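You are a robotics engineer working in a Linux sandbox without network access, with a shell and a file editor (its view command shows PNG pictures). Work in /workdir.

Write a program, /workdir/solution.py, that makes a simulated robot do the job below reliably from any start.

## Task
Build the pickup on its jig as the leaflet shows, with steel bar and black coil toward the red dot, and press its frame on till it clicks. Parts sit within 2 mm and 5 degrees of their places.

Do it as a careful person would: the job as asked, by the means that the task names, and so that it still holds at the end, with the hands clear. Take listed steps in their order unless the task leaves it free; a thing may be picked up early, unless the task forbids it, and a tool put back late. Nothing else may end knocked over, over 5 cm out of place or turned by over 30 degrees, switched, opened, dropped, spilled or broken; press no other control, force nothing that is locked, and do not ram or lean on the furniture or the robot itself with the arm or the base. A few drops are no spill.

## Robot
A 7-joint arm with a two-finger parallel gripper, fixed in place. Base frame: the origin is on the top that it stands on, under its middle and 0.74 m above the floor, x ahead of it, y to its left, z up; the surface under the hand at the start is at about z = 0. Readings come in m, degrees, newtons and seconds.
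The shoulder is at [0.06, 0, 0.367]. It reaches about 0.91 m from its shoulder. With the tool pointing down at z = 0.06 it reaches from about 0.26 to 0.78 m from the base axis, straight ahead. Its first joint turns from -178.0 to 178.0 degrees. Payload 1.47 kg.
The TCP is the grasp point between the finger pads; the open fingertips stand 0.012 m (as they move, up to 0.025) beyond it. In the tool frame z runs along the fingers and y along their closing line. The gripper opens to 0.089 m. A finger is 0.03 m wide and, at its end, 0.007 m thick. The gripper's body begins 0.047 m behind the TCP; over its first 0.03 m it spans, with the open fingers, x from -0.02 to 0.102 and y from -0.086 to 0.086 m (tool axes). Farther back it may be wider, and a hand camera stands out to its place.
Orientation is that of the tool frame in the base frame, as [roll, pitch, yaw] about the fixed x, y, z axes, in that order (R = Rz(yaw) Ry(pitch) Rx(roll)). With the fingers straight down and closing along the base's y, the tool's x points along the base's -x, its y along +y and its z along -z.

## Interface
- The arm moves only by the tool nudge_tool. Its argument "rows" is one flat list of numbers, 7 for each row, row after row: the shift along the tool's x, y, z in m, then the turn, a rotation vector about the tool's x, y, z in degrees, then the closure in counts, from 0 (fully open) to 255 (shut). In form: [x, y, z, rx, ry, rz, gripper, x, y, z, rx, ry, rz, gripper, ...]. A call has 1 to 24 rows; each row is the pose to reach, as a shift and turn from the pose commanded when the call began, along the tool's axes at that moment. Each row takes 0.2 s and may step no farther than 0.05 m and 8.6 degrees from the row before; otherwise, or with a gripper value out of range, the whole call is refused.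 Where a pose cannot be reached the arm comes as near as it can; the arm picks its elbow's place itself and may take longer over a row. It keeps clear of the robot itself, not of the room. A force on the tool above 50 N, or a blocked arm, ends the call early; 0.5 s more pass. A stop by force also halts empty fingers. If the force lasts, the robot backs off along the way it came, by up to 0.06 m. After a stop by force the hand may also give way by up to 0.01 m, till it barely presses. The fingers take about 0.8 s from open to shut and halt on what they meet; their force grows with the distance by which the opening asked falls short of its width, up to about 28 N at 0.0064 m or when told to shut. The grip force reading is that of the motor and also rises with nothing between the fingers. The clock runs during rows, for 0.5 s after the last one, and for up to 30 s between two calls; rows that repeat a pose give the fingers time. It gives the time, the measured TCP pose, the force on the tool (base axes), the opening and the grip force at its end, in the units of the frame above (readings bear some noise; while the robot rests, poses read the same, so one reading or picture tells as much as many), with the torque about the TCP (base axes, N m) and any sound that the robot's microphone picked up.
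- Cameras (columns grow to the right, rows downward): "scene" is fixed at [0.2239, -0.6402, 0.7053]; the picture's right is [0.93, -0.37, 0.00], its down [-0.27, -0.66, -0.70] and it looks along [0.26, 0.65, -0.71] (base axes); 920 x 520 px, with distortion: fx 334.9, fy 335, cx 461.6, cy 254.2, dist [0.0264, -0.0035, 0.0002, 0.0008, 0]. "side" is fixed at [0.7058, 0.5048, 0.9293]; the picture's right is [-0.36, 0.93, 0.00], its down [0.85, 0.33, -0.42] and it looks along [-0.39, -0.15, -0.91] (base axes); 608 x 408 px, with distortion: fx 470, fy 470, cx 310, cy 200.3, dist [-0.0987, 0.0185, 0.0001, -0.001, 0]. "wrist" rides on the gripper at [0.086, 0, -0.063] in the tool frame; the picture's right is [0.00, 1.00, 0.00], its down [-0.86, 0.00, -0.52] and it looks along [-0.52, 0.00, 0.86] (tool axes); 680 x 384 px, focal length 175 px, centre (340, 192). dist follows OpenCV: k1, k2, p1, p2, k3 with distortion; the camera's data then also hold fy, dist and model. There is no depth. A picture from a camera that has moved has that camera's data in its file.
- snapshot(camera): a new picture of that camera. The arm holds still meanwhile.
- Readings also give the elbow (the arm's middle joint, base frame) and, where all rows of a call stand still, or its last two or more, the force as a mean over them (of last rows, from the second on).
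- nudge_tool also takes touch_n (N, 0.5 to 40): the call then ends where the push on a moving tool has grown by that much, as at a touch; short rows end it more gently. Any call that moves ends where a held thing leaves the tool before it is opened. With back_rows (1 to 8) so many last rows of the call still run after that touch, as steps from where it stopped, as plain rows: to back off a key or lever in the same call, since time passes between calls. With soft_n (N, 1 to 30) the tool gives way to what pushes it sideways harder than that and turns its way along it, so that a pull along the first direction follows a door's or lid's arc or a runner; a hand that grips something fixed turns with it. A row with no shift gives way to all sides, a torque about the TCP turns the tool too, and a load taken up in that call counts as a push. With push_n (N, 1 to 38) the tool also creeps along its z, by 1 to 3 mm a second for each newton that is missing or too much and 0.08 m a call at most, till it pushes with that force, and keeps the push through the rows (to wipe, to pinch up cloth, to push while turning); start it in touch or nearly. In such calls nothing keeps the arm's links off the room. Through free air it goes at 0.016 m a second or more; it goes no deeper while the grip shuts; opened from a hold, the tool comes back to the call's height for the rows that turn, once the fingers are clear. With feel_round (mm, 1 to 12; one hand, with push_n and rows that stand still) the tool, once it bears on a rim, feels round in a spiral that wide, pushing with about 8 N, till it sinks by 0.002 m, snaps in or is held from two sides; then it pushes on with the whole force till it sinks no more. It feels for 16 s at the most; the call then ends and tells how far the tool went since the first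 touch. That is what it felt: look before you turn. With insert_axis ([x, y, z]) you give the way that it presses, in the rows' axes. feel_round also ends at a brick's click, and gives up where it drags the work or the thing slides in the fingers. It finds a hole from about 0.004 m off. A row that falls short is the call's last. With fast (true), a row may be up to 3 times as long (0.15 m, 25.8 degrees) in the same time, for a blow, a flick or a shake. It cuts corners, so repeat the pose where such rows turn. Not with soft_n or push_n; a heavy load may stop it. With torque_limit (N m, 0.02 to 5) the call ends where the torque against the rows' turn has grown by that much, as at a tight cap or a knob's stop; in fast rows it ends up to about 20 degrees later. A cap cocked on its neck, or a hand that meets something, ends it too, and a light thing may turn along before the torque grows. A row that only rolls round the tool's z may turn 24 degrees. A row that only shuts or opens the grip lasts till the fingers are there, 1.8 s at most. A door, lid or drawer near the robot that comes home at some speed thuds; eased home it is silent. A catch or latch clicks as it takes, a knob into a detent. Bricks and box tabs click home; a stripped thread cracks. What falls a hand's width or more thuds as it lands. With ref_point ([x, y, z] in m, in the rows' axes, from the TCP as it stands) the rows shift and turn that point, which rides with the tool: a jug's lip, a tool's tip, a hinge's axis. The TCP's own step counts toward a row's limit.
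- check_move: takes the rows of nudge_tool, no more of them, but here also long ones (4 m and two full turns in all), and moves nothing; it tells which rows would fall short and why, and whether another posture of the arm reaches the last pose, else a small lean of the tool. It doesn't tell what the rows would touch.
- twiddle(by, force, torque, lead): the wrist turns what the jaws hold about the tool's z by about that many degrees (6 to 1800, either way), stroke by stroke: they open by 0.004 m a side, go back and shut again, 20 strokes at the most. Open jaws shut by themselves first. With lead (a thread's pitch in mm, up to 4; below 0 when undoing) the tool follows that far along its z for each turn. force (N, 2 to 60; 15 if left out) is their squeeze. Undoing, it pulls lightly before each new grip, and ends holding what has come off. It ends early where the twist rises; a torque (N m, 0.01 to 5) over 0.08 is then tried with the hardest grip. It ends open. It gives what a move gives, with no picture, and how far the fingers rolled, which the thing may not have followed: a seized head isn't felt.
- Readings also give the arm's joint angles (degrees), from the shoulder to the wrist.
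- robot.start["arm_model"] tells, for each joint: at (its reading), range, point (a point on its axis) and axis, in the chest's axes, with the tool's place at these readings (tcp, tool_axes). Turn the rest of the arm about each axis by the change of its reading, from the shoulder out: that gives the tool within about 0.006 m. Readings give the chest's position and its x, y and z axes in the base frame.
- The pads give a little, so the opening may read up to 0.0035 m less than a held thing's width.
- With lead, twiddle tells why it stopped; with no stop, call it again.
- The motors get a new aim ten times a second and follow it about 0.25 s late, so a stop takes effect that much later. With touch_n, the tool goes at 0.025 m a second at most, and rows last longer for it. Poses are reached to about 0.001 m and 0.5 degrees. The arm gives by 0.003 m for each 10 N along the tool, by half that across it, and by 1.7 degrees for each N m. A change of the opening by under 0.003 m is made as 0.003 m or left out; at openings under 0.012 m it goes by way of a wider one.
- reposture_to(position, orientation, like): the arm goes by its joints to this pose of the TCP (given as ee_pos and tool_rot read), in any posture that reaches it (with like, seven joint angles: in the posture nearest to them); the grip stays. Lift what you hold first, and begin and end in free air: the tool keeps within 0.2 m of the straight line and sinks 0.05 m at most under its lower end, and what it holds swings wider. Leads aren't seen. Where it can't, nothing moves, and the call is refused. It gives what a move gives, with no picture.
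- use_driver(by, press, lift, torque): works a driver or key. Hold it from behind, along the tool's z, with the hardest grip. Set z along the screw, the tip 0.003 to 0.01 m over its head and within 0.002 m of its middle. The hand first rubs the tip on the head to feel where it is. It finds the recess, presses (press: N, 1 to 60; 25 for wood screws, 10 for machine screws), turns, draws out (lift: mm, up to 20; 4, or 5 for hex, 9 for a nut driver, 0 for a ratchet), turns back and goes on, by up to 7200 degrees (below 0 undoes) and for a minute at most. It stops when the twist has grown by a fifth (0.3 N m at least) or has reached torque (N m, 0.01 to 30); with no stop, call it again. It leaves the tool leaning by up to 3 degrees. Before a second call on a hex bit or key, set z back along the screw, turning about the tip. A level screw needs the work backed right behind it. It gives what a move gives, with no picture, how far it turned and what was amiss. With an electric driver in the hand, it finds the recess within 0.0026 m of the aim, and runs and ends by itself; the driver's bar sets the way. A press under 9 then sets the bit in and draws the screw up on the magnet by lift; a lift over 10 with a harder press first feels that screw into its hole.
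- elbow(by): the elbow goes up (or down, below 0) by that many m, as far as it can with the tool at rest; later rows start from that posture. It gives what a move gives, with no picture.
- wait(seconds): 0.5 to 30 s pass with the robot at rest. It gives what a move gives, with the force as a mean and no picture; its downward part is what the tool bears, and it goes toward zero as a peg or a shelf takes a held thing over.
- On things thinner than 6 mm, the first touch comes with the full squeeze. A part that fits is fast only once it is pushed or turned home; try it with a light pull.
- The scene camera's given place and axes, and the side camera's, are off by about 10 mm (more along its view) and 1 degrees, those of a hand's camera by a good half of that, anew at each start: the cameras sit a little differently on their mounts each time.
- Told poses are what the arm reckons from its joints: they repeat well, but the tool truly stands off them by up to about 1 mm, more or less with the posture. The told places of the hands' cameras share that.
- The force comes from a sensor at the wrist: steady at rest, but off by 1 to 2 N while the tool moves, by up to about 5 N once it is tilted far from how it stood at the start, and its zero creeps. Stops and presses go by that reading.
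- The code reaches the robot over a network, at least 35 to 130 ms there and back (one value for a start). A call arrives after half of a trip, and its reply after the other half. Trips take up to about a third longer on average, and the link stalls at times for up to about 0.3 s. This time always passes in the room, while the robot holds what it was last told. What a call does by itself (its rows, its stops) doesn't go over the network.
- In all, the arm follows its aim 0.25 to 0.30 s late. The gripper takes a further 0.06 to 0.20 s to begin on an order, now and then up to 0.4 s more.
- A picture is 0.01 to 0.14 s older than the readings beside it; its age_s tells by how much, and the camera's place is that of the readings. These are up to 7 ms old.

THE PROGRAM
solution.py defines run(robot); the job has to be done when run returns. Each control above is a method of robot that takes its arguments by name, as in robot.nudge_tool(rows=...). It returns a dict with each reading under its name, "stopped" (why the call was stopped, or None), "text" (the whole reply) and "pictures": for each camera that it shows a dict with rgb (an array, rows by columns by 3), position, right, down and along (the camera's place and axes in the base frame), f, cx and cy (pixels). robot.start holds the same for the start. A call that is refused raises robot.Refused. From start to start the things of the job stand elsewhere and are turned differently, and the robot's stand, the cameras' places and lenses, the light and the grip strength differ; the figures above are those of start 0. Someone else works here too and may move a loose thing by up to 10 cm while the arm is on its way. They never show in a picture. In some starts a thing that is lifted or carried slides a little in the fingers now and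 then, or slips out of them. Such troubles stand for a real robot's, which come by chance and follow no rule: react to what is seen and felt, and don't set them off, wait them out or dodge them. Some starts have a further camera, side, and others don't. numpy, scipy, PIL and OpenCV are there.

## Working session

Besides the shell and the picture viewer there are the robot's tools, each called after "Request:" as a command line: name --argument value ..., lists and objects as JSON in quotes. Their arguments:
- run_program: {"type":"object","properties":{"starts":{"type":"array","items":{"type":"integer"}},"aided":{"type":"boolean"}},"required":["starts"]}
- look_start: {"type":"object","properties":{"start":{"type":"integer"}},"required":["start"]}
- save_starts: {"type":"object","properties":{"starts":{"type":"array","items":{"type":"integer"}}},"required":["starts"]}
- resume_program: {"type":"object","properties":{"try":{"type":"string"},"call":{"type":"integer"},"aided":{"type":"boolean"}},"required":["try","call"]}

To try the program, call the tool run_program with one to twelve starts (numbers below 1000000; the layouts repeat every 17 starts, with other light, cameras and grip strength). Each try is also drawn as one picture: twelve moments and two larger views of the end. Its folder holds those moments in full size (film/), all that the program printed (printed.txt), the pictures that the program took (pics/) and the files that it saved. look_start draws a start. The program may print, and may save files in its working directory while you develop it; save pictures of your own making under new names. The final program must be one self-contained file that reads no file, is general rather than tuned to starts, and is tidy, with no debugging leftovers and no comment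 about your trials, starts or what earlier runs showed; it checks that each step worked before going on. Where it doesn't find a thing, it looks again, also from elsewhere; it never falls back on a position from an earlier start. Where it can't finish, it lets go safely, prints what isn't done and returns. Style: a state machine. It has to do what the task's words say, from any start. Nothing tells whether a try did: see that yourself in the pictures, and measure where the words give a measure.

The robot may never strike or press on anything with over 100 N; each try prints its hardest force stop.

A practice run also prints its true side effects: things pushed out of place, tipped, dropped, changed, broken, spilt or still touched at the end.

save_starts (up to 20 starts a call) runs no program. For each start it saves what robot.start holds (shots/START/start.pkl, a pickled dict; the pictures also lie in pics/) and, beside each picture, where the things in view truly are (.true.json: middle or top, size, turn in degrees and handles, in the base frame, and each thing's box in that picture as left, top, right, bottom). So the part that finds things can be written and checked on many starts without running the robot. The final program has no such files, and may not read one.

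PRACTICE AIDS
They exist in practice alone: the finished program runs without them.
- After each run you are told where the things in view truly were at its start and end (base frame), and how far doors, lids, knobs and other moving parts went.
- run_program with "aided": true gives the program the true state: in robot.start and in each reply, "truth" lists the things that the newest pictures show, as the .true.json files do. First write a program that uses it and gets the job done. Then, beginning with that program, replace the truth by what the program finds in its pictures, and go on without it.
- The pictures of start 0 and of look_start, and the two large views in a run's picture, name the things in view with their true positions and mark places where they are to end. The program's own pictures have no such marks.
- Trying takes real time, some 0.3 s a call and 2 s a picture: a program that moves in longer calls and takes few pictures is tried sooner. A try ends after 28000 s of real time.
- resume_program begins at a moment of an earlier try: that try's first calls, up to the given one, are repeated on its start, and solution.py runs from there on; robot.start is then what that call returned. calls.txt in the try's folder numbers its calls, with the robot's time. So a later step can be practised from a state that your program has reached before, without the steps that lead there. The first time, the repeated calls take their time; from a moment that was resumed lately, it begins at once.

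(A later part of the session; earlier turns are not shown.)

```bash
cd /workdir && cat src/a_geometry.py src/b_shapes.py
```

```text
"""Builds a humbucker pickup on its jig with a seven-joint arm and its wrist camera.

Lengths are in mm, angles in degrees, and poses are 4 x 4 matrices. The bench
frame is the jig's: x along the jig, y away from its red dot, z up from the mat.
"""
import itertools
from contextlib import suppress
from dataclasses import dataclass
from functools import cache

import cv2
import numpy as np
from numpy.linalg import inv, norm
from scipy.spatial.transform import Rotation


# ---------------------------------------------------------------- geometry

def shift(x=0.0, y=0.0, z=0.0):
    pose = np.eye(4)
    pose[:3, 3] = x, y, z
    return pose


def turn(x=0.0, y=0.0, z=0.0):
    """A turn about the fixed x, y and z axes, in that order."""
    pose = np.eye(4)
    pose[:3, :3] = Rotation.from_euler("xyz", [x, y, z], degrees=True).as_matrix()
    return pose


HALF_TURN = turn(z=180)


def from_step(step):
    """The pose of six numbers: a shift and a rotation vector."""
    pose = shift(*step[:3])
    pose[:3, :3] = Rotation.from_rotvec(step[3:], degrees=True).as_matrix()
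    return pose


def to_step(pose):
    return np.r_[pose[:3, 3], Rotation.from_matrix(pose[:3, :3]).as_rotvec(degrees=True)]


def placed(pose, position):
    pose = pose.copy()
    pose[:3, 3] = position
    return pose


def apply(pose, points):
    return np.asarray(points, float) @ pose[:3, :3].T + pose[:3, 3]


def unit(vectors):
    return vectors / (norm(vectors, axis=-1, keepdims=True) + 1e-12)


def wrap(angle):
    return (angle + 180.0) % 360.0 - 180.0


def heading_of(pose):
    return np.degrees(np.arctan2(pose[1, 0], pose[0, 0]))


def tilt_of(pose):
    """The angle between the pose's z axis and the vertical."""
    return np.degrees(np.arccos(np.clip(pose[2, 2], -1.0, 1.0)))


def downward(position, heading, pitch=0.0):
    """A tool pose with the fingers down and the camera toward heading; pitch raises the camera."""
    return shift(*position) @ turn(x=180, z=heading) @ turn(y=pitch)


class Boxes:
    """A set of turned boxes."""

    SIGNS = np.array(list(itertools.product((-1.0, 1.0), repeat=3)))

    def __init__(self, centres, axes, halves):
        self.centres, self.axes, self.halves = centres, axes, halves

    @classmethod
    def spanning(cls, *spans):
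        """Upright boxes, each given as (x0, x1, y0, y1, z0, z1)."""
        spans = np.array(spans, float).reshape(-1, 3, 2)
        return cls(spans.mean(2), np.tile(np.eye(3), (len(spans), 1, 1)), np.ptp(spans, axis=2) / 2)

    @classmethod
    def joined(cls, sets):
        sets = [cls.spanning(), *sets]
        return cls(*(np.concatenate([getattr(s, key) for s in sets]) for key in ("centres", "axes", "halves")))

    def __getitem__(self, index):
        return Boxes(self.centres[index], self.axes[index], self.halves[index])

    def at(self, pose):
        return Boxes(apply(pose, self.centres), pose[:3, :3] @ self.axes, self.halves)

    def grown(self, margin):
        return Boxes(self.centres, self.axes, np.maximum(self.halves + margin, 0.01))

    def corners(self):
        return self.centres[:, None] + (self.SIGNS * self.halves[:, None]) @ self.axes.transpose(0, 2, 1)

    def hide(self, points, eye):
        """Whether a box lies between each point and the eye."""
        start = (points[None] - self.centres[:, None]) @ self.axes
        along = (eye - points)[None] @ self.axes + 1e-9
        low, high = (-self.halves[:, None] - start) / along, (self.halves[:, None] - start) / along
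        enter, leave = np.minimum(low, high).max(2), np.maximum(low, high).min(2)
        return ((leave > np.maximum(enter, 0.0)) & (enter < 1.0)).any(0)

    def clearance(self, other, enough=30.0):
        """A lower bound of the distance to another set, by separating axes; below 0 if they overlap."""
        apart = other.centres[None] - self.centres[:, None]
        reach = norm(self.halves, axis=1)[:, None] + norm(other.halves, axis=1)[None]
        i, j = np.nonzero(norm(apart, axis=2) < reach + enough)
        if not len(i):
            return enough
        mine, theirs = self.axes[i].transpose(0, 2, 1), other.axes[j].transpose(0, 2, 1)
        crossed = np.cross(mine[:, :, None], theirs[:, None]).reshape(-1, 9, 3)
        lines = np.concatenate([mine, theirs, unit(crossed)], axis=1)
        gaps = (np.abs(lines @ apart[i, j][..., None]) - np.abs(lines @ self.axes[i]) @ self.halves[i][..., None]
                - np.abs(lines @ other.axes[j]) @ other.halves[j][..., None])[..., 0]
        gaps[:, 6:][norm(crossed, axis=2) < 1e-3] = -np.inf
        return min(enough, gaps.max(1).min())


# ---------------------------------------------------------------- the things on the bench

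UP = np.array([0.0, 0.0, 1.0])


def straight(start, end, spacing=3.0):
    """Samples of a straight edge, each a point and the edge's direction."""
    start, end = np.array(start, float), np.array(end, float)
    count = max(1, round(norm(end - start) / spacing))
    share = (np.arange(count) + 0.5)[:, None] / count
    return np.stack([start + share * (end - start), np.tile(unit(end - start), (count, 1))], axis=1)


def curved(x, y, z, radius, start=0.0, end=360.0):
    count = max(1, round(abs(end - start) / 360 * max(8, 2.5 * radius)))
    angles = np.radians(start + (end - start) * (np.arange(count) + 0.5) / count)
    outward = np.c_[np.cos(angles), np.sin(angles), np.zeros(count)]
    return np.stack([[x, y, z] + radius * outward, np.cross(UP, outward)], axis=1)


def outline(x, y, z, radii=(0.0, 0.0), spacing=3.0):
    """A rectangle of half sizes x and y, anticlockwise, rounded by radii at its -x and +x ends."""
    back, front = (max(radius, 0.8) for radius in radii)
    runs = [straight((back - x, -y, z), (x - front, -y, z), spacing),
            straight((x - front, y, z), (back - x, y, z), spacing)]
    for side, radius, rounded in ((-1, back, radii[0]), (1, front, radii[1])):
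        if y - radius > 1:
            runs.append(straight((side * x, side * (radius - y), z), (side * x, side * (y - radius), z),
                                 min(spacing, y / 2)))
        if rounded:
            first = 90 - 90 * side
            runs.append(curved(side * (x - radius), side * (y - radius), z, radius, first, first + 90))
            runs.append(curved(side * (x - radius), side * (radius - y), z, radius, first - 90, first))
    return np.concatenate(runs)


def between_faces(samples, first, second):
    """Edge samples with the normals of the two faces that meet there."""
    faces = [np.broadcast_to(face, (len(samples), 3))[:, None] for face in (first, second)]
    return np.concatenate([samples, *faces], axis=1)


def drawn(*samples):
    """Edges that lie in an upward face."""
    return between_faces(np.concatenate(samples), UP, UP)


def rim(samples, face=UP):
    """Edges between a level face and the walls around it."""
    return between_faces(samples, face, np.cross(samples[:, 1], UP))


def prism(x, y, bottom, top, radii=(0.0, 0.0), spacing=3.0):
    edges = [rim(outline(x, y, top, radii, spacing)), rim(outline(x, y, bottom, radii, spacing), -UP)]
    if not any(radii):
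        edges += [between_faces(straight((i * x, j * y, bottom + 1), (i * x, j * y, top - 1), min(spacing, 2.0)),
                                (i, 0, 0), (0, j, 0)) for i in (-1, 1) for j in (-1, 1)]
    return np.concatenate(edges)


def moved(edges, x=0.0, y=0.0):
    edges = edges.copy()
    edges[:, 0] += x, y, 0.0
    return edges


def overturned(edges, height):
    """The same edges on the underside of a thing of that height."""
    edges = edges * (1, 1, -1)
    edges[:, 0, 2] += height
    return edges


@dataclass(eq=False)
class Shape:
    """A thing's visible edges and the boxes that fill it, from the middle of its underside."""
    size: tuple
    edges: np.ndarray
    boxes: Boxes


def jig_shape():
    marks = [curved(0, -36, 20, 8.9)] + [curved(x, y, 20, 3.6) for x in (-62, 62) for y in (-37, 37)]
    edges = [prism(74.65, 49.65, 0.9, 19.1, spacing=6), rim(outline(33.75, 15.6, 30.85)), drawn(*marks)]
    return Shape((150, 100, 32), np.concatenate(edges),
                 Boxes.spanning((-75, 75, -50, 50, 0, 20), (-34, 34, -16, 16, 20, 32)))


def rack_shape():
    edges = [prism(50, 125, 0, 6, spacing=6)]
    edges += [moved(prism(2.5, 120, 6, 16, spacing=6), x) for x in (-24, 24)]
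    return Shape((100, 250, 16), np.concatenate(edges),
                 Boxes.spanning((-50, 50, -125, 125, 0, 6), (-26.5, -21.5, -120, 120, 6, 16),
                                (21.5, 26.5, -120, 120, 6, 16)))


def baseplate_shape():
    edges = [rim(outline(36.5, 21, 8.1, (3, 3))), rim(outline(34, 18.6, 10.6, (2, 2), spacing=6))]
    for side in (-1, 1):
        edges.append(drawn(straight((side * 43.5, -5, 1.6), (side * 43.5, 5, 1.6), 2),
                           *(straight((side * 38, y, 1.6), (side * 42.5, y, 1.6), 1.5) for y in (-6, 6))))
        edges.append(moved(rim(outline(1.2, 4.5, 12.8)), side * 31.2))
    posts = [(x - 1, x + 1, y - 1, y + 1, 10, 27) for x in (-20, 20) for y in (-9.5, 9.5)]
    return Shape((73, 42, 10), np.concatenate(edges),
                 Boxes.spanning((-36.5, 36.5, -21, 21, 6, 10), (-43.5, -35, -6, 6, 0, 2), (35, 43.5, -6, 6, 0, 2),
                                (-32.4, -30, -4.5, 4.5, 10, 12.8), (30, 32.4, -4.5, 4.5, 10, 12.8), *posts))


def magnet_shape():
    return Shape((58, 10, 6), prism(29, 5, 0.4, 5.8), Boxes.spanning((-29, 29, -5, 5, 0, 6)))


def bar_shape():
    halves = np.concatenate([moved(prism(12.55, 3.8, 0.3, 6), x) for x in (-16.55, 16.55)])
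    halves = halves[(np.abs(halves[:, 0, :2]) > (4.1, 2.0)).any(1)]
    top = np.concatenate([drawn(curved(-20, 0, 6, 1.4), curved(20, 0, 6, 1.4)),
                          rim(straight((3, 1.6, 6), (-3, 1.6, 6), 2)), rim(straight((-3, -1.6, 6), (3, -1.6, 6), 2))])
    return Shape((58, 7.5, 6), np.concatenate([halves, top, overturned(top, 6)]),
                 Boxes.spanning((-29, 29, -3.75, 3.75, 0, 6)))


def coil_shape(poles):
    """A coil whose pole pieces reach up to that height; its +x end is the round one."""
    holes = drawn(curved(-20, 0, 11, 1.4), curved(20, 0, 11, 1.4))
    winding = np.concatenate([straight((-27, 8.9, z), (24, 8.9, z)) for z in (1.7, 9.4)])
    screws = [straight((x + side, 0, 11.6), (x + side, 0, poles), 1.3) for x in range(-25, 26, 10) for side in (-2, 2)]
    flank = between_faces(np.concatenate([winding, *(screws if poles > 12 else ())]), (0, 0.2, 0), (0, 0.2, 0))
    edges = [prism(33.6, 9.2, 0.7, 11, (5, 9.2)), holes, overturned(holes, 11), flank, flank * (1, -1, 1),
             drawn(*(curved(x, 0, poles, 2.15) for x in range(-25, 26, 10)))]
    return Shape((64, 18.4, 11), np.concatenate(edges),
                 Boxes.spanning((-32.3, 32.3, -9.2, 9.2, 0, 11), (-27, 27, -0.9, 0.9, 10, poles + 0.5)))


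def plate_shape():
    holes = drawn(*(curved(x, -9.5, 2.9, 2.5) for x in range(-25, 26, 10)))
    return Shape((68, 37, 3), np.concatenate([prism(33.9, 18.5, 0.2, 2.9), holes, overturned(holes, 3)]),
                 Boxes.spanning((-34, 34, -18.5, 18.5, 0, 3)))


def frame_shape():
    edges = [rim(outline(36.5, 21.1, 24, (3.4, 3.4))), drawn(outline(31.3, 15.8, 24, (2, 2))),
             rim(outline(36.5, 21.1, 0.3, (3.4, 3.4), spacing=6), -UP),
             overturned(drawn(outline(34.3, 18.9, 0, (2, 2), spacing=6)), 0)]
    return Shape((73, 42, 24), np.concatenate(edges),
                 Boxes.spanning((-36.5, 36.5, -21, -16, 0, 24), (-36.5, 36.5, 16, 21, 0, 24),
                                (-36.5, -31.5, -21, 21, 0, 24), (31.5, 36.5, -21, 21, 0, 24)))


@dataclass(eq=False)
class Part:
    """A part of the pickup.

    seat is its place from the baseplate's underside, entry the height over it at which it hangs free, and
    proud how far it stands up till it is pressed. grips are those that leave room at the seat: the axis that
    the fingers close along, how far their middle lies from the part's, and their tips' height over its
    underside. lies are the rolls at which it can rest and looks different. clarity is the usual support of its
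    edges, and tones are the ranges of its darkest and its brightest look, as shares of the jig's wood.
    """
    name: str
    shape: Shape
    seat: tuple
    entry: float
    grips: tuple
    lies: tuple
    clarity: float
    tones: tuple = ((0, 2), (0, 2))
    reversible: bool = True
    proud: float = 0.0


PALE, DARK, BLACK, STEEL = ((0.75, 2), (0, 2)), ((0, 0.45), (0, 0.52)), ((0, 0.5), (0, 0.75)), ((0.3, 0.7), (0.5, 2))
BASEPLATE = Part("baseplate", baseplate_shape(), (0, 0, 0), 14, (("y", 0, 3), ("y", -8, 3), ("y", 8, 3)), (0,), 0.40)
MAGNET = Part("magnet", magnet_shape(), (0, 0, 10.5), 20, (("y", 0, 2),), (0, 90), 0.48, DARK)
SPACER = Part("spacer", bar_shape(), (0, 9.5, 10.5), 20, (("x", 12, 1.3),), (0, 90), 0.40, PALE)
KEEPER = Part("steel bar", bar_shape(), (0, -9.5, 10.5), 20, (("x", -12, 1.3),), (0, 90), 0.38, STEEL)
CREAM_COIL = Part("cream coil", coil_shape(11), (0, 9.5, 16.5), 14, (("x", 7, 2),), (0, 90, 180), 0.38, PALE,
                  reversible=False)
BLACK_COIL = Part("black coil", coil_shape(14.3), (0, -9.5, 16.5), 14, (("x", -7.5, 2),), (0, 90, 180), 0.29, BLACK,
                  reversible=False)
FACE_PLATE = Part("face plate", plate_shape(), (0, 0, 27.5), 9, (("x", 0, -4), ("x", 0, 0)), (0,), 0.42,
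                  reversible=False)
FRAME = Part("frame", frame_shape(), (0, 0, 8.5), 27, (("y", 0, 12), ("y", -8, 12), ("y", 8, 12), ("x", 0, 12)),
             (0, 90, 180), 0.48, proud=1.3)
STEPS = (BASEPLATE, MAGNET, SPACER, KEEPER, CREAM_COIL, BLACK_COIL, FACE_PLATE, FRAME)
BASEPLATE_HEIGHT = 25.2
JIG, RACK = jig_shape(), rack_shape()
RACK_PLACES = (-170, 170)


@cache
def stack_shape(parts):
    """These parts together, each in its seat."""
    edges = [part.shape.edges.copy() for part in parts]
    for part, own in zip(parts, edges):
        own[:, 0] += part.seat
    return Shape(BASEPLATE.shape.size, np.concatenate(edges),
                 Boxes.joined(part.shape.boxes.at(shift(*part.seat)) for part in parts))


def covers(upper, lower):
    """Whether one part lies over the middle of another in the stack."""
    if FRAME in (upper, lower):
        return upper is FRAME and lower is not FRAME
    return upper.seat[2] > lower.seat[2] and abs(upper.seat[1] - lower.seat[1]) < 12
```

```bash
cd /workdir && cat src/c_vision.py; sed -n 1,230p src/d_search.py
```

```text
# ---------------------------------------------------------------- measuring in pictures

@dataclass(eq=False)
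class Body:
    """A shape at a pose, which is in the tool frame if it is held; slack tells how unsure that pose is."""
    shape: Shape
    pose: np.ndarray
    slack: tuple = (0.0,) * 6
    held: bool = False

    @property
    def boxes(self):
        return self.shape.boxes.at(self.pose)

    @property
    def centre(self):
        return apply(self.pose, (0, 0, self.shape.size[2] / 2))


class View:
    """A wrist picture. tool is the hand's pose as it was taken, and mount the camera's in the hand."""

    MOUNT = shift(86.2, 0, -62.5) @ turn(y=-31.17) @ turn(z=90)
    SLACK = (0.4, 0.4, 0.4, 0.08, 0.08, 0.08)
    LAST_ROW = 328
    GAMMA = 1.7

    def __init__(self, picture, tool, mount, gap):
        self.rgb = picture["rgb"]
        self.image = self.rgb.astype(np.float32)
        self.focal, self.middle = picture["f"], np.array([picture["cx"], picture["cy"]], float)
        self.told, self.tool, self.mount, self.gap = tool, tool, mount, gap

    @property
    def camera(self):
        return self.tool @ self.mount

    def project(self, points):
        local = apply(inv(self.camera), points)
        return self.middle + self.focal * local[..., :2] / np.maximum(local[..., 2:], 1.0)

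    def on_level(self, pixels, height):
        """Where the rays of pixels come down to a height."""
        rays = np.c_[(pixels - self.middle) / self.focal, np.ones(len(pixels))] @ self.camera[:3, :3].T
        eye = self.camera[:3, 3]
        return eye + rays * ((height - eye[2]) / np.minimum(rays[:, 2], -0.02))[:, None]

    def pose_of(self, body):
        return self.tool @ body.pose if body.held else body.pose

    def shows(self, points, others=()):
        """Whether each point is in the picture and hidden neither by the fingers nor by other bodies."""
        pixels = self.project(points)
        inside = ((pixels > 5) & (pixels < (self.rgb.shape[1] - 6, self.LAST_ROW))).all(-1)
        screens = [finger_boxes(self.gap).grown(1.2).at(self.tool)]
        screens += [body.shape.boxes.grown(-0.9).at(self.pose_of(body)) for body in others]
        return inside & ~Boxes.joined(screens).hide(points, self.camera[:3, 3])

    def visible_edges(self, body, others):
        pose, edges = self.pose_of(body), body.shape.edges
        sight = unit(apply(inv(pose), self.camera[:3, 3]) - edges[:, 0])
        edges = edges[(edges[:, 2:] @ sight[..., None]).max((1, 2)) > 0.12]
        return edges[self.shows(apply(pose, edges[:, 0]), others)]

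    def find_edges(self, points, directions, reach):
        """Looks across each edge sample: gives the normal, the offset along it and the contrast found.

        The picture's gamma is undone, since with it blur would push edges toward their dark side.
        """
        pixels = self.project(points)
        along = unit(self.project(points + 0.1 * directions) - pixels)
        across = along[:, ::-1] * (1, -1)
        steps = np.arange(-reach - 1, reach + 1.01, 0.25)
        lines = pixels[:, None] + steps[:, None] * across[:, None]
        profile = sum(sample(self.image, lines + side * along[:, None], cv2.INTER_CUBIC) for side in (-0.7, 0, 0.7))
        profile = np.maximum(profile / 3, 0)
        level = profile.mean(1, keepdims=True) + 3
        profile = level / self.GAMMA * (profile / level) ** self.GAMMA
        slope = norm(profile[:, 4:] - profile[:, :-4], axis=2)
        before, here, after, steps = slope[:, :-2], slope[:, 1:-1], slope[:, 2:], steps[3:-3]
        peaks = np.where((here >= before) & (here > after), here * np.exp(-0.5 * (steps / reach) ** 2), 0.0)
        best = np.arange(len(points)), peaks.argmax(1)
        fine = 0.5 * (before - after)[best] / ((before - 2 * here + after)[best] - 1e-9)
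        return across, steps[best[1]] + 0.25 * np.clip(fine, -1, 1), np.where(peaks[best] > 0, here[best], 0.0)


def sample(image, pixels, method=cv2.INTER_LINEAR):
    pixels = pixels.astype(np.float32)
    return cv2.remap(image, pixels[..., 0], pixels[..., 1], method, borderMode=cv2.BORDER_REPLICATE)


def adjust(bodies, views, others=(), reaches=(4, 3, 2, 1.5, 1.2), mount_slack=(0.0,) * 6):
    """Moves bodies, views and the camera's mount, each within its slack, till the edges fit the pictures.

    Gives for each body the share of its visible edges that were found in place.
    """
    slack = np.concatenate([mount_slack, *(body.slack for body in bodies), *(View.SLACK for _ in views)])
    stiffness = 1 / np.maximum(slack, 1e-4) ** 2
    state = np.zeros(len(slack))
    first_mount, first_poses = views[0].mount, [body.pose for body in bodies]
    for view in views:
        view.tool = view.told
    for reach in reaches:
        matrix, vector = np.diag(stiffness), -stiffness * state
        found, sought = np.zeros(len(bodies)), np.zeros(len(bodies))
        for (b, body), (v, view) in itertools.product(enumerate(bodies), enumerate(views)):
            edges = view.visible_edges(body, [*bodies, *others])
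            if not len(edges):
                continue
            pose = view.pose_of(body)
            points = apply(pose, edges[:, 0])
            across, offset, contrast = view.find_edges(points, edges[:, 1] @ pose[:3, :3].T, reach)
            local = apply(inv(view.camera), points)
            pull = np.c_[across, -(across * local[:, :2]).sum(1) / local[:, 2]] * view.focal / local[:, 2:]
            pull = pull @ view.camera[:3, :3].T
            slopes = np.hstack([-wrench(view.camera, points, pull), wrench(pose, points, pull),
                                -wrench(view.tool, points, pull) * (not body.held)])
            weight = np.clip((contrast - 3) / 14, 0, 1) / (1 + (4 * offset / reach) ** 2) / 0.4 ** 2
            index = np.concatenate([6 * k + np.arange(6) for k in (0, 1 + b, 1 + len(bodies) + v)])
            matrix[np.ix_(index, index)] += slopes.T @ (slopes * weight[:, None])
            vector[index] += slopes.T @ (weight * offset)
            found[b] += ((contrast > 5) & (np.abs(offset) < 0.6)).sum()
            sought[b] += len(edges)
        state += np.linalg.solve(matrix, vector)
        steps = [from_step(step) for step in state.reshape(-1, 6)]
        for body, pose, step in zip(bodies, first_poses, steps[1:]):
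            body.pose = pose @ step
        for view, step in zip(views, steps[1 + len(bodies):]):
            view.tool, view.mount = view.told @ step, first_mount @ steps[0]
    return found / np.maximum(sought, 12)


def wrench(frame, points, pulls):
    """How far points move along their pulls for each mm and degree of a step of the frame that carries them."""
    pulls = pulls @ frame[:3, :3]
    return np.c_[pulls, np.radians(np.cross(apply(inv(frame), points), pulls))]


FINGER_BACK = Boxes.spanning((-15, 15, -6, 0, -44, 0)).at(shift(y=6.5) @ turn(x=16))


def tip_depth(gap):
    """How far the fingertips stand beyond the TCP at an opening."""
    return np.sqrt(55 ** 2 - (gap / 2 - 8.9) ** 2) - 29.6


def finger_boxes(gap):
    """Both fingers at an opening: three ever thicker sections and the slope of the back."""
    tip, inner = tip_depth(gap), gap / 2
    sections = ((15, 7, tip - 18, tip), (16, 15, tip - 42, tip - 18), (20, 42, -77, tip - 42))
    steps = Boxes.spanning(*((-width, width, inner, inner + thickness, top, bottom)
                             for width, thickness, top, bottom in sections))
    finger = Boxes.joined([steps, FINGER_BACK.at(shift(0, inner, tip))])
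    return Boxes.joined([finger, finger.at(HALF_TURN)])


# ---------------------------------------------------------------- searching in pictures

class EdgeMap:
    """The edges of a view that known bodies don't explain.

    Each pixel holds the edge's normal as a complex number of twice its angle, so that the edge's
    polarity drops out, and a weight: 0 where the view tells nothing, and less for what is far off.
    """

    def __init__(self, view, known=(), furniture=None):
        self.view, self.eye = view, view.camera[:3, 3]
        image = 12 * view.image ** 0.6
        image = 2 * image - image.mean(2, keepdims=True)
        normals = ((cv2.Sobel(image, -1, 1, 0) + 1j * cv2.Sobel(image, -1, 0, 1)) ** 2).sum(2) / 64
        power = np.abs(normals)
        ridges = cv2.morphologyEx(np.sqrt(power), cv2.MORPH_TOPHAT, np.ones((7, 7))) ** 2
        normals *= ridges / (cv2.dilate(ridges, np.ones((3, 3))) + 30 + 6 * np.median(power)) / (power + 1e-6)
        self.fine = np.dstack([normals.real, normals.imag, np.ones_like(power)])
        self.weigh(self.in_sight(furniture))
        self.weigh(self.unexplained(known))

    def weigh(self, weight):
        self.fine *= weight[..., None]
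        self.coarse = cv2.GaussianBlur(self.fine, (0, 0), 1.3) * np.float32([2.2, 2.2, 1.0])

    def in_sight(self, furniture):
        view, (rows, columns) = self.view, self.view.rgb.shape[:2]
        pixels = np.dstack(np.meshgrid(np.arange(1.5, columns, 4), np.arange(1.5, rows, 4)))
        ground = view.on_level(pixels.reshape(-1, 2), 0.0)
        weight = view.shows(ground) / (1 + (norm(ground - self.eye, axis=1) / (self.eye[2] + 90)) ** 4)
        if furniture is not None:
            weight *= ~furniture.grown(5).hide(ground, self.eye)
        return cv2.resize(weight.reshape(pixels.shape[:2]).astype(np.float32), (columns, rows))

    def unexplained(self, known):
        """A weight of 0 along those edges of known bodies that the picture does show."""
        view, weight = self.view, np.ones(self.fine.shape[:2], np.float32)
        for body in known:
            edges = view.visible_edges(body, known)
            if len(edges):
                agreement, worth = self.response(edges, body.pose[None], self.coarse)
                edges = edges[agreement[0] >= 0.08 * worth[0]]
                ends = apply(body.pose, edges[:, :1] + np.array([[-3.5], [3.5]]) * edges[:, 1:2])
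                cv2.polylines(weight, list(np.round(view.project(ends)).astype(np.int32)), False, 0.0, 2)
        return weight

    def blank(self, boxes):
        """Leaves out all that these boxes cover."""
        weight = np.ones(self.fine.shape[:2], np.float32)
        for corners in boxes.grown(2.0).corners():
            if apply(inv(self.view.camera), corners)[:, 2].min() > 15:
                cv2.fillConvexPoly(weight, cv2.convexHull(np.round(self.view.project(corners)).astype(np.int32)), 0.0)
        self.weigh(weight)

    def response(self, edges, poses, layers):
        """For a shape at each pose: how well its edges are borne out, and the weight of that, by edge sample."""
        points, directions, first, second = edges.astype(np.float32).transpose(1, 2, 0)
        local = (inv(self.view.camera) @ poses).astype(np.float32)
        eye = -np.einsum("nji,nj->ni", local[:, :3, :3], local[:, :3, 3])
        facing = np.maximum(*(eye @ face - (points * face).sum(0) for face in (first, second)))
        x, y, z = (local[:, :3, :3] @ points + local[:, :3, 3:]).transpose(1, 0, 2)
        dx, dy, dz = (local[:, :3, :3] @ directions).transpose(1, 0, 2)
        z = np.maximum(z, 1.0)
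        x, y = x / z, y / z
        dx, dy = dx - x * dz, dy - y * dz
        column, row = self.view.middle.astype(np.float32)
        focal = np.float32(self.view.focal)
        real, imag, weight = cv2.remap(layers, column + focal * x, row + focal * y, cv2.INTER_LINEAR).transpose(2, 0, 1)
        agreement = (real * (dy * dy - dx * dx) - imag * 2 * dx * dy) / (dx * dx + dy * dy + 1e-6)
        seen = facing > 0.12 * norm(eye, axis=1, keepdims=True)
        return np.minimum(agreement, weight) * seen, weight * seen

    def sightings(self, count, area, random):
        """Pairs of pixels that lie along unexplained edges over an area, the clearer edges more often."""
        normals = self.coarse[..., 0] + 1j * self.coarse[..., 1]
        rows, columns = np.nonzero(np.abs(normals) > 0.25 * self.coarse[..., 2] + 0.02)
        pixels, normals = np.c_[columns, rows].astype(float), normals[rows, columns]
        odds = np.abs(normals) ** 2 * (area(self.view.on_level(pixels, 10.0)) | area(self.view.on_level(pixels, 45.0)))
        picks = np.repeat(np.arange(len(odds)), random.poisson(odds * count / max(odds.sum(), 20)))
        along = 1j * np.sqrt(normals[picks] / np.abs(normals[picks]))
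        return pixels[picks], pixels[picks] + np.c_[along.real, along.imag]


def support(edges, poses, maps, fine=False):
    """How well the pictures bear out a shape's edges at each pose: about 0 for none and 1 for all of them."""
    found, sought = np.zeros((2, len(poses), len(edges)), np.float32)
    for edge_map in maps:
        agreement, weight = edge_map.response(edges, poses, edge_map.fine if fine else edge_map.coarse)
        found += agreement
        sought += weight
    return found.sum(1) / (np.maximum(sought, 0.35 * sought.max(1, keepdims=True)) + 0.1).sum(1)


class Relief:
    """The heights of the known things over the mat, in cells of 1 mm."""

    CORNER = np.array([-300, -900])

    def __init__(self, boxes):
        self.heights = np.zeros((1800, 1300), np.float32)
        for corners in sorted(boxes.corners(), key=lambda corners: corners[:, 2].max()):
            hull = cv2.convexHull(np.round(corners[:, :2] - self.CORNER).astype(np.int32))
            cv2.fillConvexPoly(self.heights, hull, float(corners[:, 2].max()))

    def under(self, points):
        cells = np.clip(np.round(points[..., :2] - self.CORNER).astype(int), 0, (1299, 1799))
        return self.heights[cells[..., 1], cells[..., 0]]

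    def bearing(self, view, pixels, height, random):
        """For each pixel, the level of one of the surfaces on which a thing of that height could show there."""
        levels = np.arange(0, 65, 4)[:, None]
        heights = np.array([self.under(view.on_level(pixels, level + height)) for level in levels])
        choices = ((np.abs(heights - levels) <= 2) + random.random(heights.shape)).argmax(0)
        return heights[choices, np.arange(len(pixels))]


def roll_of(pose):
    """How a part lies: upright (0), on a side (90 or -90) or on its top (180)."""
    return 90 * round(np.degrees(np.arctan2(pose[2, 1], pose[2, 2])) / 90)


def footing(part, roll):
    """The middle of the face that a part lies on, as a pose in its frame, and its size as it lies."""
    corners = apply(turn(x=roll), part.shape.boxes.corners().reshape(-1, 3))
    low, high = corners.min(0), corners.max(0)
    size = part.shape.size if roll % 180 == 0 else high - low
    return turn(x=-roll) @ shift(0, (low[1] + high[1]) / 2, low[2]), size


def grid(low, high):
    """Points that cover the rectangle between two corners, rim and all."""
    return itertools.product(*(np.linspace(low[k], high[k], 2 + int(high[k] - low[k]) // 6) for k in (0, 1)))


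class Lie:
    """A part on one of its faces. Its states are rows of x, y, lift over what bears it, roll, pitch and heading."""

    SLOPES = np.array(list(itertools.product(range(-40, 41, 10), range(-36, 37, 6))), np.float32)

    def __init__(self, part, roll, relief):
        foot, self.size = footing(part, roll)
        self.part, self.relief, self.from_foot = part, relief, inv(foot)
        corners = part.shape.boxes.at(self.from_foot).corners()
        self.sole = np.array([(x, y, low[2]) for low, high in zip(corners.min(1), corners.max(1))
                              for x, y in grid(low, high) if min((high - low)[:2]) > 4])

    def footprints(self, states):
        """The poses of the face that it lies on, and the points of its underside, at a height of 0."""
        poses = np.tile(np.eye(4), (len(states), 1, 1))
        poses[:, :3, :3] = Rotation.from_euler("xyz", states[:, 3:], degrees=True).as_matrix()
        poses[:, :2, 3] = states[:, :2]
        return poses, self.sole @ poses[:, :3, :3].transpose(0, 2, 1) + poses[:, None, :3, 3]

    def poses(self, states):
        poses, points = self.footprints(states)
        poses[:, 2, 3] = (self.relief.under(points) - points[..., 2]).max(1) + states[:, 2]
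        return poses @ self.from_foot

    def tipped(self, states):
        """Level states, each tipped so that its middle comes to rest as low as it can."""
        heights = self.relief.under(self.footprints(states)[1]) - self.sole[:, 2].astype(np.float32)
        uneven = np.ptp(heights + self.sole[:, 2], axis=1) > 1
        rises = (np.tan(np.radians(self.SLOPES)) @ (self.sole[:, 1::-1] * (1, -1)).T).astype(np.float32)
        middles = np.array([(heights[uneven] - rise).max(1) for rise in rises])
        states[uneven, 3:5] = self.SLOPES[(middles + 0.01 * norm(self.SLOPES, axis=1, keepdims=True)).argmin(0)]
        return states

    def guesses(self, maps, area, count, random):
        """States that put one of the long upper edges on an edge in a picture."""
        length, breadth, height = self.size
        states = []
        for edge_map in maps:
            pixels, further = edge_map.sightings(count / len(maps), area, random)
            view, draws = edge_map.view, random.uniform(-1, 1, (3, len(pixels)))
            level = self.relief.bearing(view, pixels, height, random) + height + 20 * np.maximum(draws[0], 0)
            points = view.on_level(pixels, level)
            along = unit(view.on_level(further, level) - points)
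            points += (along.T * draws[1] * length / 2 + np.cross(UP, along).T * np.sign(draws[2]) * breadth / 2).T
            headings = np.degrees(np.arctan2(along[:, 1], along[:, 0])) + 180 * random.integers(2, size=len(pixels))
            states.append(np.c_[points[:, :2], np.zeros((len(points), 3)), headings])
        states = np.concatenate(states)
        return np.concatenate([states[::3], self.tipped(states)])

    def climb(self, states, maps, random):
        """Improves each state by ever smaller random steps. Gives the states and their support."""
        edges = self.part.shape.edges
        edges = edges[::1 + len(edges) // 110]
        for scale in (1.0, 1.0, 0.8, 0.6, 0.5, 0.4, 0.3, 0.25, 0.2):
            steps = random.normal(size=(len(states), 36, 6)) * scale * (4, 1.6, 2, 10, 5, 4)
            steps *= random.random(steps.shape) < 0.55
            steps[:, 0] = 0
            slide = (steps[..., 0] + 1j * steps[..., 1]) * np.exp(1j * np.radians(states[:, 5:]))
            steps[..., 0], steps[..., 1] = slide.real, slide.imag
            trials = (states[:, None] + steps).reshape(-1, 6)
            trials[:, 3:5] = trials[:, 3:5].clip(-48, 48)
            scores = support(edges, self.poses(trials), maps, fine=scale < 0.45) - 0.008 * np.abs(trials[:, 2])
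            best = scores.reshape(len(states), -1).argmax(1) + 36 * np.arange(len(states))
            states, scores = trials[best], scores[best]
        return states, scores


def distinct(states, scores, count, spacing):
    """The best states that lie apart from each other."""
    kept = []
    for index in np.argsort(-scores)[:1500]:
        apart = states[kept] - states[index]
        if np.all(norm(apart[:, :2], axis=1) + np.abs(wrap(2 * apart[:, 5])) / 4 > spacing):
            kept.append(index)
            if len(kept) == count:
                break
    return kept


def shades(points, views, screens):
    """The middle red level at the points, for each near view that shows most of them."""
    levels = []
    for view in views:
        eye = view.camera[:3, 3]
        seen = view.shows(points) & ~screens.hide(points, eye) & (norm(points - eye, axis=1) < 1.7 * eye[2])
        if seen.mean() > 0.5:
            levels.append(np.median(sample(view.image, view.project(points[seen])[None])[0, :, 0]))
    return np.array(levels)


class Search:
    """A search for loose parts in some views of the bench.

    What other loose parts cover is left out, unless the parts may be piled on each other.
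```

```bash
cd /workdir && sed -n 231,449p src/d_search.py; cat src/e_hand.py
```

```text
    """

    def __init__(self, bench, views, area, piled=False):
        self.bench, self.views, self.area = bench, views, area
        self.furniture = bench.furniture()
        bodies = bench.bodies() if piled else bench.fixtures()
        self.maps = [EdgeMap(view, bodies, self.furniture) for view in views]
        self.known = [body.boxes for body in bodies]
        self.random = np.random.default_rng(len(views))
        for body in () if piled else bench.loose.values():
            self.settle(body)

    def settle(self, body):
        self.known.append(body.boxes)
        for edge_map in self.maps:
            edge_map.blank(body.boxes)

    def merit(self, part, pose, score):
        """Above 0 if the part may be there: its edges' support, less for a tone that it shouldn't show."""
        foot, (length, breadth, height) = footing(part, roll_of(pose))
        points = apply(pose @ foot, outline(length / 2 - 4, breadth / 2 - 1.6, height, spacing=2)[:, 0])
        levels = shades(points, self.views, Boxes.joined([*self.known, self.furniture]).grown(-1)) / self.bench.wood
        extremes = np.array([levels.min(), levels.max()]) if len(levels) else np.array([0.6, 0.6])
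        return score / part.clarity - 0.45 - 1.2 * np.abs(extremes - extremes.clip(*np.transpose(part.tones))).sum()

    def candidates(self, part, least=0.0):
        """Likely poses of a part, as pairs of merit and body, the best first."""
        relief, found = Relief(Boxes.joined(self.known)), []
        edges = part.shape.edges[::1 + len(part.shape.edges) // 50]
        for roll in part.lies:
            lie = Lie(part, roll, relief)
            states = lie.guesses(self.maps, self.area, 6000, self.random)
            if not len(states):
                continue
            states = states[distinct(states, support(edges, lie.poses(states), self.maps), 18, 7)]
            states, scores = lie.climb(states, self.maps, self.random)
            kept = distinct(states, scores, 7, 12)
            for score, pose in zip(scores[kept], lie.poses(states[kept])):
                body = Body(part.shape, pose)
                merit = self.merit(part, pose, score) - 0.03 * (roll != 0) - 0.1 * self.bench.misses_at(part, body)
                if merit > least and body.boxes.clearance(self.furniture, 1) > -3:
                    found.append((merit, body))
        return sorted(found, key=lambda entry: -entry[0])[:8]

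    def examine(self, part, guesses):
        """Fits a part closely from each guess, every way round. Gives the best merit and its body."""
        turns = [turn()] + [HALF_TURN] * (not part.reversible)
        turns += [way @ turn(x=180) for way in turns if 180 in part.lies]
        middle, fits = shift(z=part.shape.size[2] / 2), []
        for guess, way in itertools.product(guesses, turns):
            body = Body(part.shape, guess @ middle @ way @ inv(middle), (2, 2, 2, 6, 4, 4))
            adjust([body], self.views, self.bench.bodies(without=part), reaches=(3, 2, 1.5, 1.2))
            score = support(part.shape.edges, body.pose[None], self.maps, fine=True)[0]
            fits.append((self.merit(part, body.pose, score), body))
        return max(fits, key=lambda fit: fit[0], default=(0.0, None))

    def bedded(self, part, pose):
        """A measured pose, made level if it is about that of the part lying flat on what is under it."""
        if 180 not in part.lies and roll_of(pose) % 360 >= 180:
            pose = pose @ shift(z=part.shape.size[2]) @ turn(x=180)
        lie = Lie(part, roll_of(pose), Relief(Boxes.joined(self.known)))
        centre = (pose @ shift(z=part.shape.size[2] / 2))[:3, 3]
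        state = np.array([[*centre[:2], 0, 0, 0, heading_of(pose)]])
        level = lie.poses(state)[0]
        level[:2, 3] += (centre - apply(level, (0, 0, part.shape.size[2] / 2)))[:2]
        corners = part.shape.boxes.corners().reshape(-1, 3)
        doubt = 4.0 if np.ptp(lie.relief.under(lie.footprints(state)[1])) < 1 else 2.2
        return level if np.abs(apply(level, corners) - apply(pose, corners))[:, 2].max() < doubt else pose

    def find(self, parts):
        """The bodies of as many of the parts as are found. Large ones go first, since their rims look like bars."""
        found = {}
        for group in ([part for part in parts if part.shape.size[1] > 30], parts, parts):
            group = [part for part in group if part not in found]
            for part, body in zip(group, best_choice([self.candidates(part) for part in group])[1]):
                if body:
                    found[part] = body
                    self.settle(body)
        return found


def best_choice(options, taken=()):
    """The greatest sum of merits, with one body or None from each list, such that no two bodies overlap."""
    if not options:
        return 0.0, []
    best, ceiling = (-1.0, []), sum(entries[0][0] for entries in options[1:] if entries)
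    for merit, body in [*options[0], (0.0, None)]:
        if merit + ceiling > best[0] and not (body and any(overlap(body, other) for other in taken)):
            total, rest = best_choice(options[1:], (*taken, body) if body else taken)
            best = max(best, (merit + total, [body, *rest]), key=lambda entry: entry[0])
    return best


def overlap(first, second):
    """Whether two bodies stand in each other's place, seen from above."""
    columns = [Boxes(body.centre[None] * (1, 1, 0), turn(z=heading_of(body.pose))[None, :3, :3],
                     np.array([[body.shape.size[0] / 2, body.shape.size[1] / 2, 20.0]])) for body in (first, second)]
    return columns[0].clearance(columns[1], 1) < 0.5


def clear_share(body, views, maps, others, edges_of=None):
    """The mean agreement of the pictures with a body's visible edges; edges_of may pick among them."""
    found = sought = 0.0
    for view, edge_map in zip(views, maps):
        edges = view.visible_edges(body, [body, *others])
        edges = edges_of(edges, view) if edges_of else edges
        if len(edges):
            agreement, weight = edge_map.response(edges, view.pose_of(body)[None], edge_map.fine)
            found, sought = found + agreement.sum(), sought + weight.sum()
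    return found / (sought + 3)


def colour_share(part, body, under, views):
    """How much of a part's top looks unlike what it covers: the magnet and the steel bar are grey on brass,
    and the face plate is evenly brown on a cream and a black coil."""
    length, breadth, height = part.shape.size
    top = apply(body.pose, outline(length / 2 - 4, max(breadth / 2 - 3, 2), height)[:, 0])
    colours = [sample(view.image, view.project(top)[None])[0, view.shows(top, under)] for view in views]
    if part is FACE_PLATE:
        reds = [np.log(colour[:, 0] + 1) for colour in colours if len(colour)]
        alike = [np.abs(red - np.median(red)) < 0.4 for red in reds]
    else:
        alike = [blue > 0.5 * red for red, _, blue in map(np.transpose, colours)]
    return sum(map(np.sum, alike)) / (sum(map(len, alike)) + 3)


def presence(part, body, under, views):
    """About 1 if the views show a part on the bodies under it, and about 0 or less if they don't.

    Its own edges count where those bodies don't explain them, and the edges that it should hide count against it.
    Parts that share most edges with their neighbours are also told by their colour.
    """
    own = clear_share(body, views, [EdgeMap(view, under) for view in views], under) / part.clarity
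    cover, base = body.boxes.grown(-1), under[-1]
    hidden = clear_share(base, views, [EdgeMap(view) for view in views], under,
                         lambda edges, view: edges[cover.hide(apply(base.pose, edges[:, 0]), view.camera[:3, 3])])
    colour = colour_share(part, body, under, views) if part in (MAGNET, KEEPER, FACE_PLATE) else 0.0
    return max(own - 2 * hidden, 2 * colour - 1)


def find_in_hand(part, pose, view):
    """The body of a held part, which may have slid and turned between the pads, and how clearly it shows.

    One view tells little of the distance, so a slide is taken to be downward where that fits as well.
    """
    pivot, maps = shift(*apply(pose, (0, 0, part.shape.size[2] / 2))), [EdgeMap(view)]
    odds = np.array((0.1, 0.1, 0.03, 0.03, 0.015, 0.03))
    slides = np.array(list(itertools.product(range(-6, 7, 2), [0], range(13), [0], range(-32, 33, 4), [0])))
    poses = np.array([pivot @ from_step(slide) @ inv(pivot) @ pose for slide in slides])
    scores = support(part.shape.edges, view.tool @ poses, maps) / part.clarity - norm(slides * odds, axis=1)
    fits = []
    for guess in (pose, *poses[np.argsort(-scores)[:6]]):
        body = Body(part.shape, guess, (0.5, 0.5, 1.5, 2, 2, 0.7), held=True)
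        adjust([body], [view], reaches=(2, 1.5, 1.2, 1.2))
        score = clear_share(body, [view], maps, ()) / part.clarity
        fits.append((score - norm(odds * to_step(inv(pivot) @ body.pose @ inv(pose) @ pivot)), score, body))
    _, score, body = max(fits, key=lambda fit: fit[0])
    return body, score


def red_spots(view):
    """The middles of the patches that could be the jig's red dot, the reddest first."""
    image = cv2.GaussianBlur(view.image, (0, 0), 0.7)
    redness, spots = image[..., 0] / (image[..., 1:].max(2) + 1) * (image[..., 0] > 50), []
    for least in (2.9, 2.3, 1.85, 1.5):
        _, _, stats, middles = cv2.connectedComponentsWithStats((redness > least).astype(np.uint8))
        middle, right, below = (view.on_level(middles + step, 20.0) for step in ((0, 0), (1, 0), (0, 1)))
        areas = stats[:, cv2.CC_STAT_AREA] * norm(np.cross(right - middle, below - middle), axis=1)
        spots += [spot for spot in middle[(areas > 110) & (areas < 500) & (norm(middle, axis=1) < 950)]
                  if all(norm(spot - known) > 4 for known in spots)]
    return spots


def find_jig(view):
    """The jig's pose from its red dot and the edges around it, or None."""
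    poses = np.array([shift(x, y) @ turn(z=heading) @ shift(y=36)
                      for x, y, _ in red_spots(view) for heading in range(0, 360, 2)])
    if not len(poses):
        return None
    edges = np.concatenate([JIG.edges, *(moved(RACK.edges[::4], x) for x in RACK_PLACES)])
    scores = support(edges, poses, [EdgeMap(view)])
    return poses[scores.argmax()] if scores.max() > 0.15 else None


def fit_jig(guess, views):
    """The jig's pose and the camera's mount that fit views from several sides, and the share of edges found.

    The camera is first shifted in the hand till the sightings of the red dot come together.
    """
    dot = apply(guess, (0, -36, 20))
    matrix, vector = [np.eye(5) / 8], [np.zeros(5)]
    for view in views:
        for spot in [spot for spot in red_spots(view) if norm(spot - dot) < 45][:1]:
            ray = spot - view.camera[:3, 3]
            slide = (np.eye(3) - np.outer(ray / ray[2], UP)) @ view.camera[:3, :3]
            matrix.append(np.c_[np.eye(2), -slide[:2]] * 200 / norm(ray))
            vector.append((spot - dot)[:2] * 200 / norm(ray))
    x, y, *offset = np.linalg.lstsq(np.concatenate(matrix), np.concatenate(vector), rcond=None)[0]
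    for view in views:
        view.mount = view.mount @ shift(*offset)
    return refit_jig(shift(x, y) @ guess, views, (8, 6, 4, 3, 3, 2, 1.5, 1.2))


def refit_jig(pose, views, reaches):
    jig = Body(JIG, pose, (10, 10, 0, 0, 0, 3))
    share, = adjust([jig], views, reaches=reaches, mount_slack=(6, 6, 6, 0.7, 0.7, 0.7))
    return jig.pose, views[0].mount, share


def find_leaflet(frame, views):
    """The pose of the leaflet's sheet, which leans back from a line behind the jig, or None."""
    maps = [EdgeMap(view) for view in views]
    foot = straight((-210, 0, 0), (210, 0, 0), 8)
    sides = [straight((x, 0, 0), (x, 200, 0), 8) for x in (-210, 210)]
    poses = np.array([frame @ shift(0, y) @ turn(x=63, z=yaw) for y in range(130, 300, 3) for yaw in range(-14, 15)])
    poses = poses[np.argsort(-support(drawn(foot[8:-8]), poses, maps))[:25]]
    poses = np.array([pose @ shift(x) for pose in poses for x in range(-120, 121, 3)])
    scores = support(drawn(foot, *sides), poses, maps)
    return poses[scores.argmax()] if scores.max() > 0.2 else None


# ---------------------------------------------------------------- the arm

OPEN = 88.8
SHOULDER = np.array([60.0, 0.0, 367.0])
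ELBOW_ROOM = 215.0


class Setback(Exception):
    """A step went wrong, so that the bench has to be looked at afresh."""


class Cramp(Setback):
    """The arm, in the posture that it had, couldn't get to a goal."""

    def __init__(self, goal):
        super().__init__("the arm is cramped")
        self.goal = goal


def bearing_of(pose):
    x, y, _ = pose[:3, 3] - SHOULDER
    return float(np.degrees(np.arctan2(y, x)))


def wrist_roll(pose):
    """About the angle of the last joint at a pose."""
    return float(wrap(bearing_of(pose) - heading_of(pose)))


def wrist_of(pose):
    """Where the wrist lies from the shoulder at a pose of the tool, with the elbow up."""
    axis = pose[:3, 2]
    flange = pose[:3, 3] - 247 * axis - SHOULDER
    inward = -flange * (1, 1, 0)
    return flange + 76 * unit(inward - axis * (inward @ axis))


def reachable(pose):
    """Whether the arm gets to a pose with its elbow up and no joint at its limit."""
    wrist = wrist_of(pose)
    return norm(wrist[:2]) > 135 and 180 < norm(wrist) < 641 and abs(wrist_roll(pose)) < 158


def eased(pose, *ends):
    """A pose drawn outward till the wrist has room from the shoulder; less so near the ends of its move."""
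    wrist = wrist_of(pose)
    room = min([ELBOW_ROOM, *(norm(wrist_of(end)) + 0.3 * norm((pose - end)[:3, 3]) for end in ends)])
    lack = np.sqrt(max(room ** 2 - wrist[2] ** 2, 0)) - norm(wrist[:2])
    return shift(*max(lack, 0) * unit(wrist[:2])) @ pose


def raised(pose, height):
    return placed(pose, (*pose[:2, 3], max(pose[2, 3], height)))


def overhead(pose):
    """The same attitude of the tool high over everything, at the same bearing."""
    return eased(placed(pose, apply(shift(SHOULDER[0]) @ turn(z=bearing_of(pose)), (370, 0, 420))))


def lean_and_heading(pose):
    """A tool pose as a lean (a level rotation vector) after a heading that the last joint can follow."""
    axis = np.cross(-UP, pose[:3, 2])
    lean = unit(axis) * (180 - tilt_of(pose))
    upright = from_step(np.r_[0, 0, 0, -lean]) @ pose
    return lean, bearing_of(pose) - wrap(bearing_of(pose) - heading_of(upright))


def glide(start, goal, stride):
    """Poses from one to another that turn the way round that the last joint allows."""
    first, last = (np.r_[pose[:3, 3], np.hstack(lean_and_heading(pose))] for pose in (start, goal))
    change = last - first
    count = int(max(norm(change[:3]) / stride, (norm(change[3:6]) + abs(change[6])) / 8)) + 1
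    states = [first + change * k / count for k in range(1, count + 1)]
    return [from_step(state[:6]) @ turn(x=180, z=state[6]) for state in states] if norm(change) > 0.01 else []


def between(start, goal, stride):
    """Poses on the straight way from one to another, a row apart."""
    step = to_step(inv(start) @ goal)
    count = int(max(norm(step[:3]) / stride, norm(step[3:]) / 8.2)) + 1
    return [start @ from_step(step * k / count) for k in range(1, count + 1)]


class Hand:
    """The robot's controls, in mm and poses.

    aim is where the last order takes the tool, and pose where it was read.
    """

    def __init__(self, robot):
        self.robot = robot
        self.mount = View.MOUNT
        self.closure = 0
        self.clicked = False
        self.read(robot.start)
        self.aim = self.pose

    @property
    def twist(self):
        """How far the shoulder or the forearm is turned out of the plain posture."""
        return max(abs(wrap(self.joints[0] - bearing_of(self.pose))), abs(self.joints[4]))

    @property
    def pinches(self):
        """Whether something keeps the fingers from the opening asked."""
        return self.gap > OPEN * (1 - self.closure / 255) + 3

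    def read(self, reply):
        self.pose = shift(*np.multiply(reply["ee_pos"], 1000)) @ turn(*reply["tool_rot"])
        self.gap = 1000 * reply["finger_gap"]
        self.force = np.array(reply["contact_force"], float)
        self.joints = reply["joint angles"]
        self.clicked |= any(sound in str(reply.get("heard")) for sound in ("snap", "click"))
        return reply

    def follow(self, stops, stride=48.0, **options):
        """Goes through some poses. A touch that was asked for ends the move; any other stop is a setback."""
        poses = [pose for leg in itertools.pairwise([self.aim, *stops]) for pose in between(*leg, stride)]
        for start in range(0, len(poses), 20):
            leg = poses[start:start + 20]
            steps = [to_step(inv(self.aim) @ pose) for pose in leg]
            rows = [float(value) for step in steps for value in (*step[:3] / 1000, *step[3:], self.closure)]
            reply = self.read(self.robot.nudge_tool(rows=rows, **options))
            stopped = reply["stopped"]
            self.aim = self.pose if stopped else leg[-1]
            if "out of reach" in reply["text"] or "blocked" in str(stopped):
                self.rest()
                raise Cramp(stops[-1])
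            if stopped and "touch_n" not in options:
                raise Setback(stopped)
            if stopped:
                break

    def line_to(self, pose, stride, **options):
        self.follow([pose], stride, **options)

    def rise(self, distance, stride=10.0, **options):
        self.line_to(shift(z=distance) @ self.aim, stride, **options)

    def lift_to(self, height, stride):
        self.follow([eased(pose, self.aim) for pose in glide(self.aim, raised(self.aim, height), stride)])

    def open_to(self, gap):
        closure = int(np.clip(round(255 * (1 - gap / OPEN)), 0, 255))
        if closure != self.closure:
            self.closure = closure
            self.follow([self.aim])

    def rest(self):
        """Waits till the arm has stopped creeping."""
        for _ in range(5):
            before = self.pose
            self.read(self.robot.wait(seconds=0.5))
            if norm(self.pose[:3, 3] - before[:3, 3]) < 0.15:
                break
        self.aim = self.pose

    def settle(self, goal):
        """Goes to a pose close by and works off what the servos leave."""
        for _ in range(4):
            self.line_to(goal, stride=10)
            self.rest()
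            error = to_step(inv(goal) @ self.pose)
            if norm(error[:2]) < 0.25 and abs(error[5]) < 0.2:
                return
        if norm(error) > 3:
            raise Setback("the hand doesn't get to its place")

    def look(self):
        self.rest()
        return View(self.robot.snapshot(camera="wrist")["pictures"]["wrist"], self.pose, self.mount, self.gap)

    def unwind(self, goal):
        """Rises over everything and goes to a high pose by the joints, into the plain posture with the elbow up.

        Where the arm finds no way to that pose, it takes the same place with the tool turned otherwise.
        """
        self.lift_to(140, stride=30)
        self.line_to(overhead(self.aim) @ turn(z=-self.joints[6] / 4), stride=45)
        for pose in (goal, *(downward(goal[:3, 3], bearing_of(goal) + swing) for swing in (0, 90, -90))):
            with suppress(self.robot.Refused):
                self.read(self.robot.reposture_to(
                    position=list(pose[:3, 3] / 1000),
                    orientation=list(Rotation.from_matrix(pose[:3, :3]).as_euler("xyz", degrees=True)),
                    like=[bearing_of(pose), 0, 0, 120, 0, 60, wrist_roll(pose)]))
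                break
        self.rest()

    def bear_down(self, most, depth):
        """Pushes down ever harder till it clicks, giving way to what pushes the tool aside."""
        top = self.pose[2, 3]
        for _ in range(16):
            if self.clicked or self.force[2] > most or top - self.pose[2, 3] > depth:
                break
            self.line_to(shift(*np.clip(0.2 * self.force[:2], -1.0, 1.0), -1.5) @ self.aim, stride=1.0)
        with suppress(Setback):
            self.line_to(shift(z=0.5) @ self.pose, stride=3.0)
```

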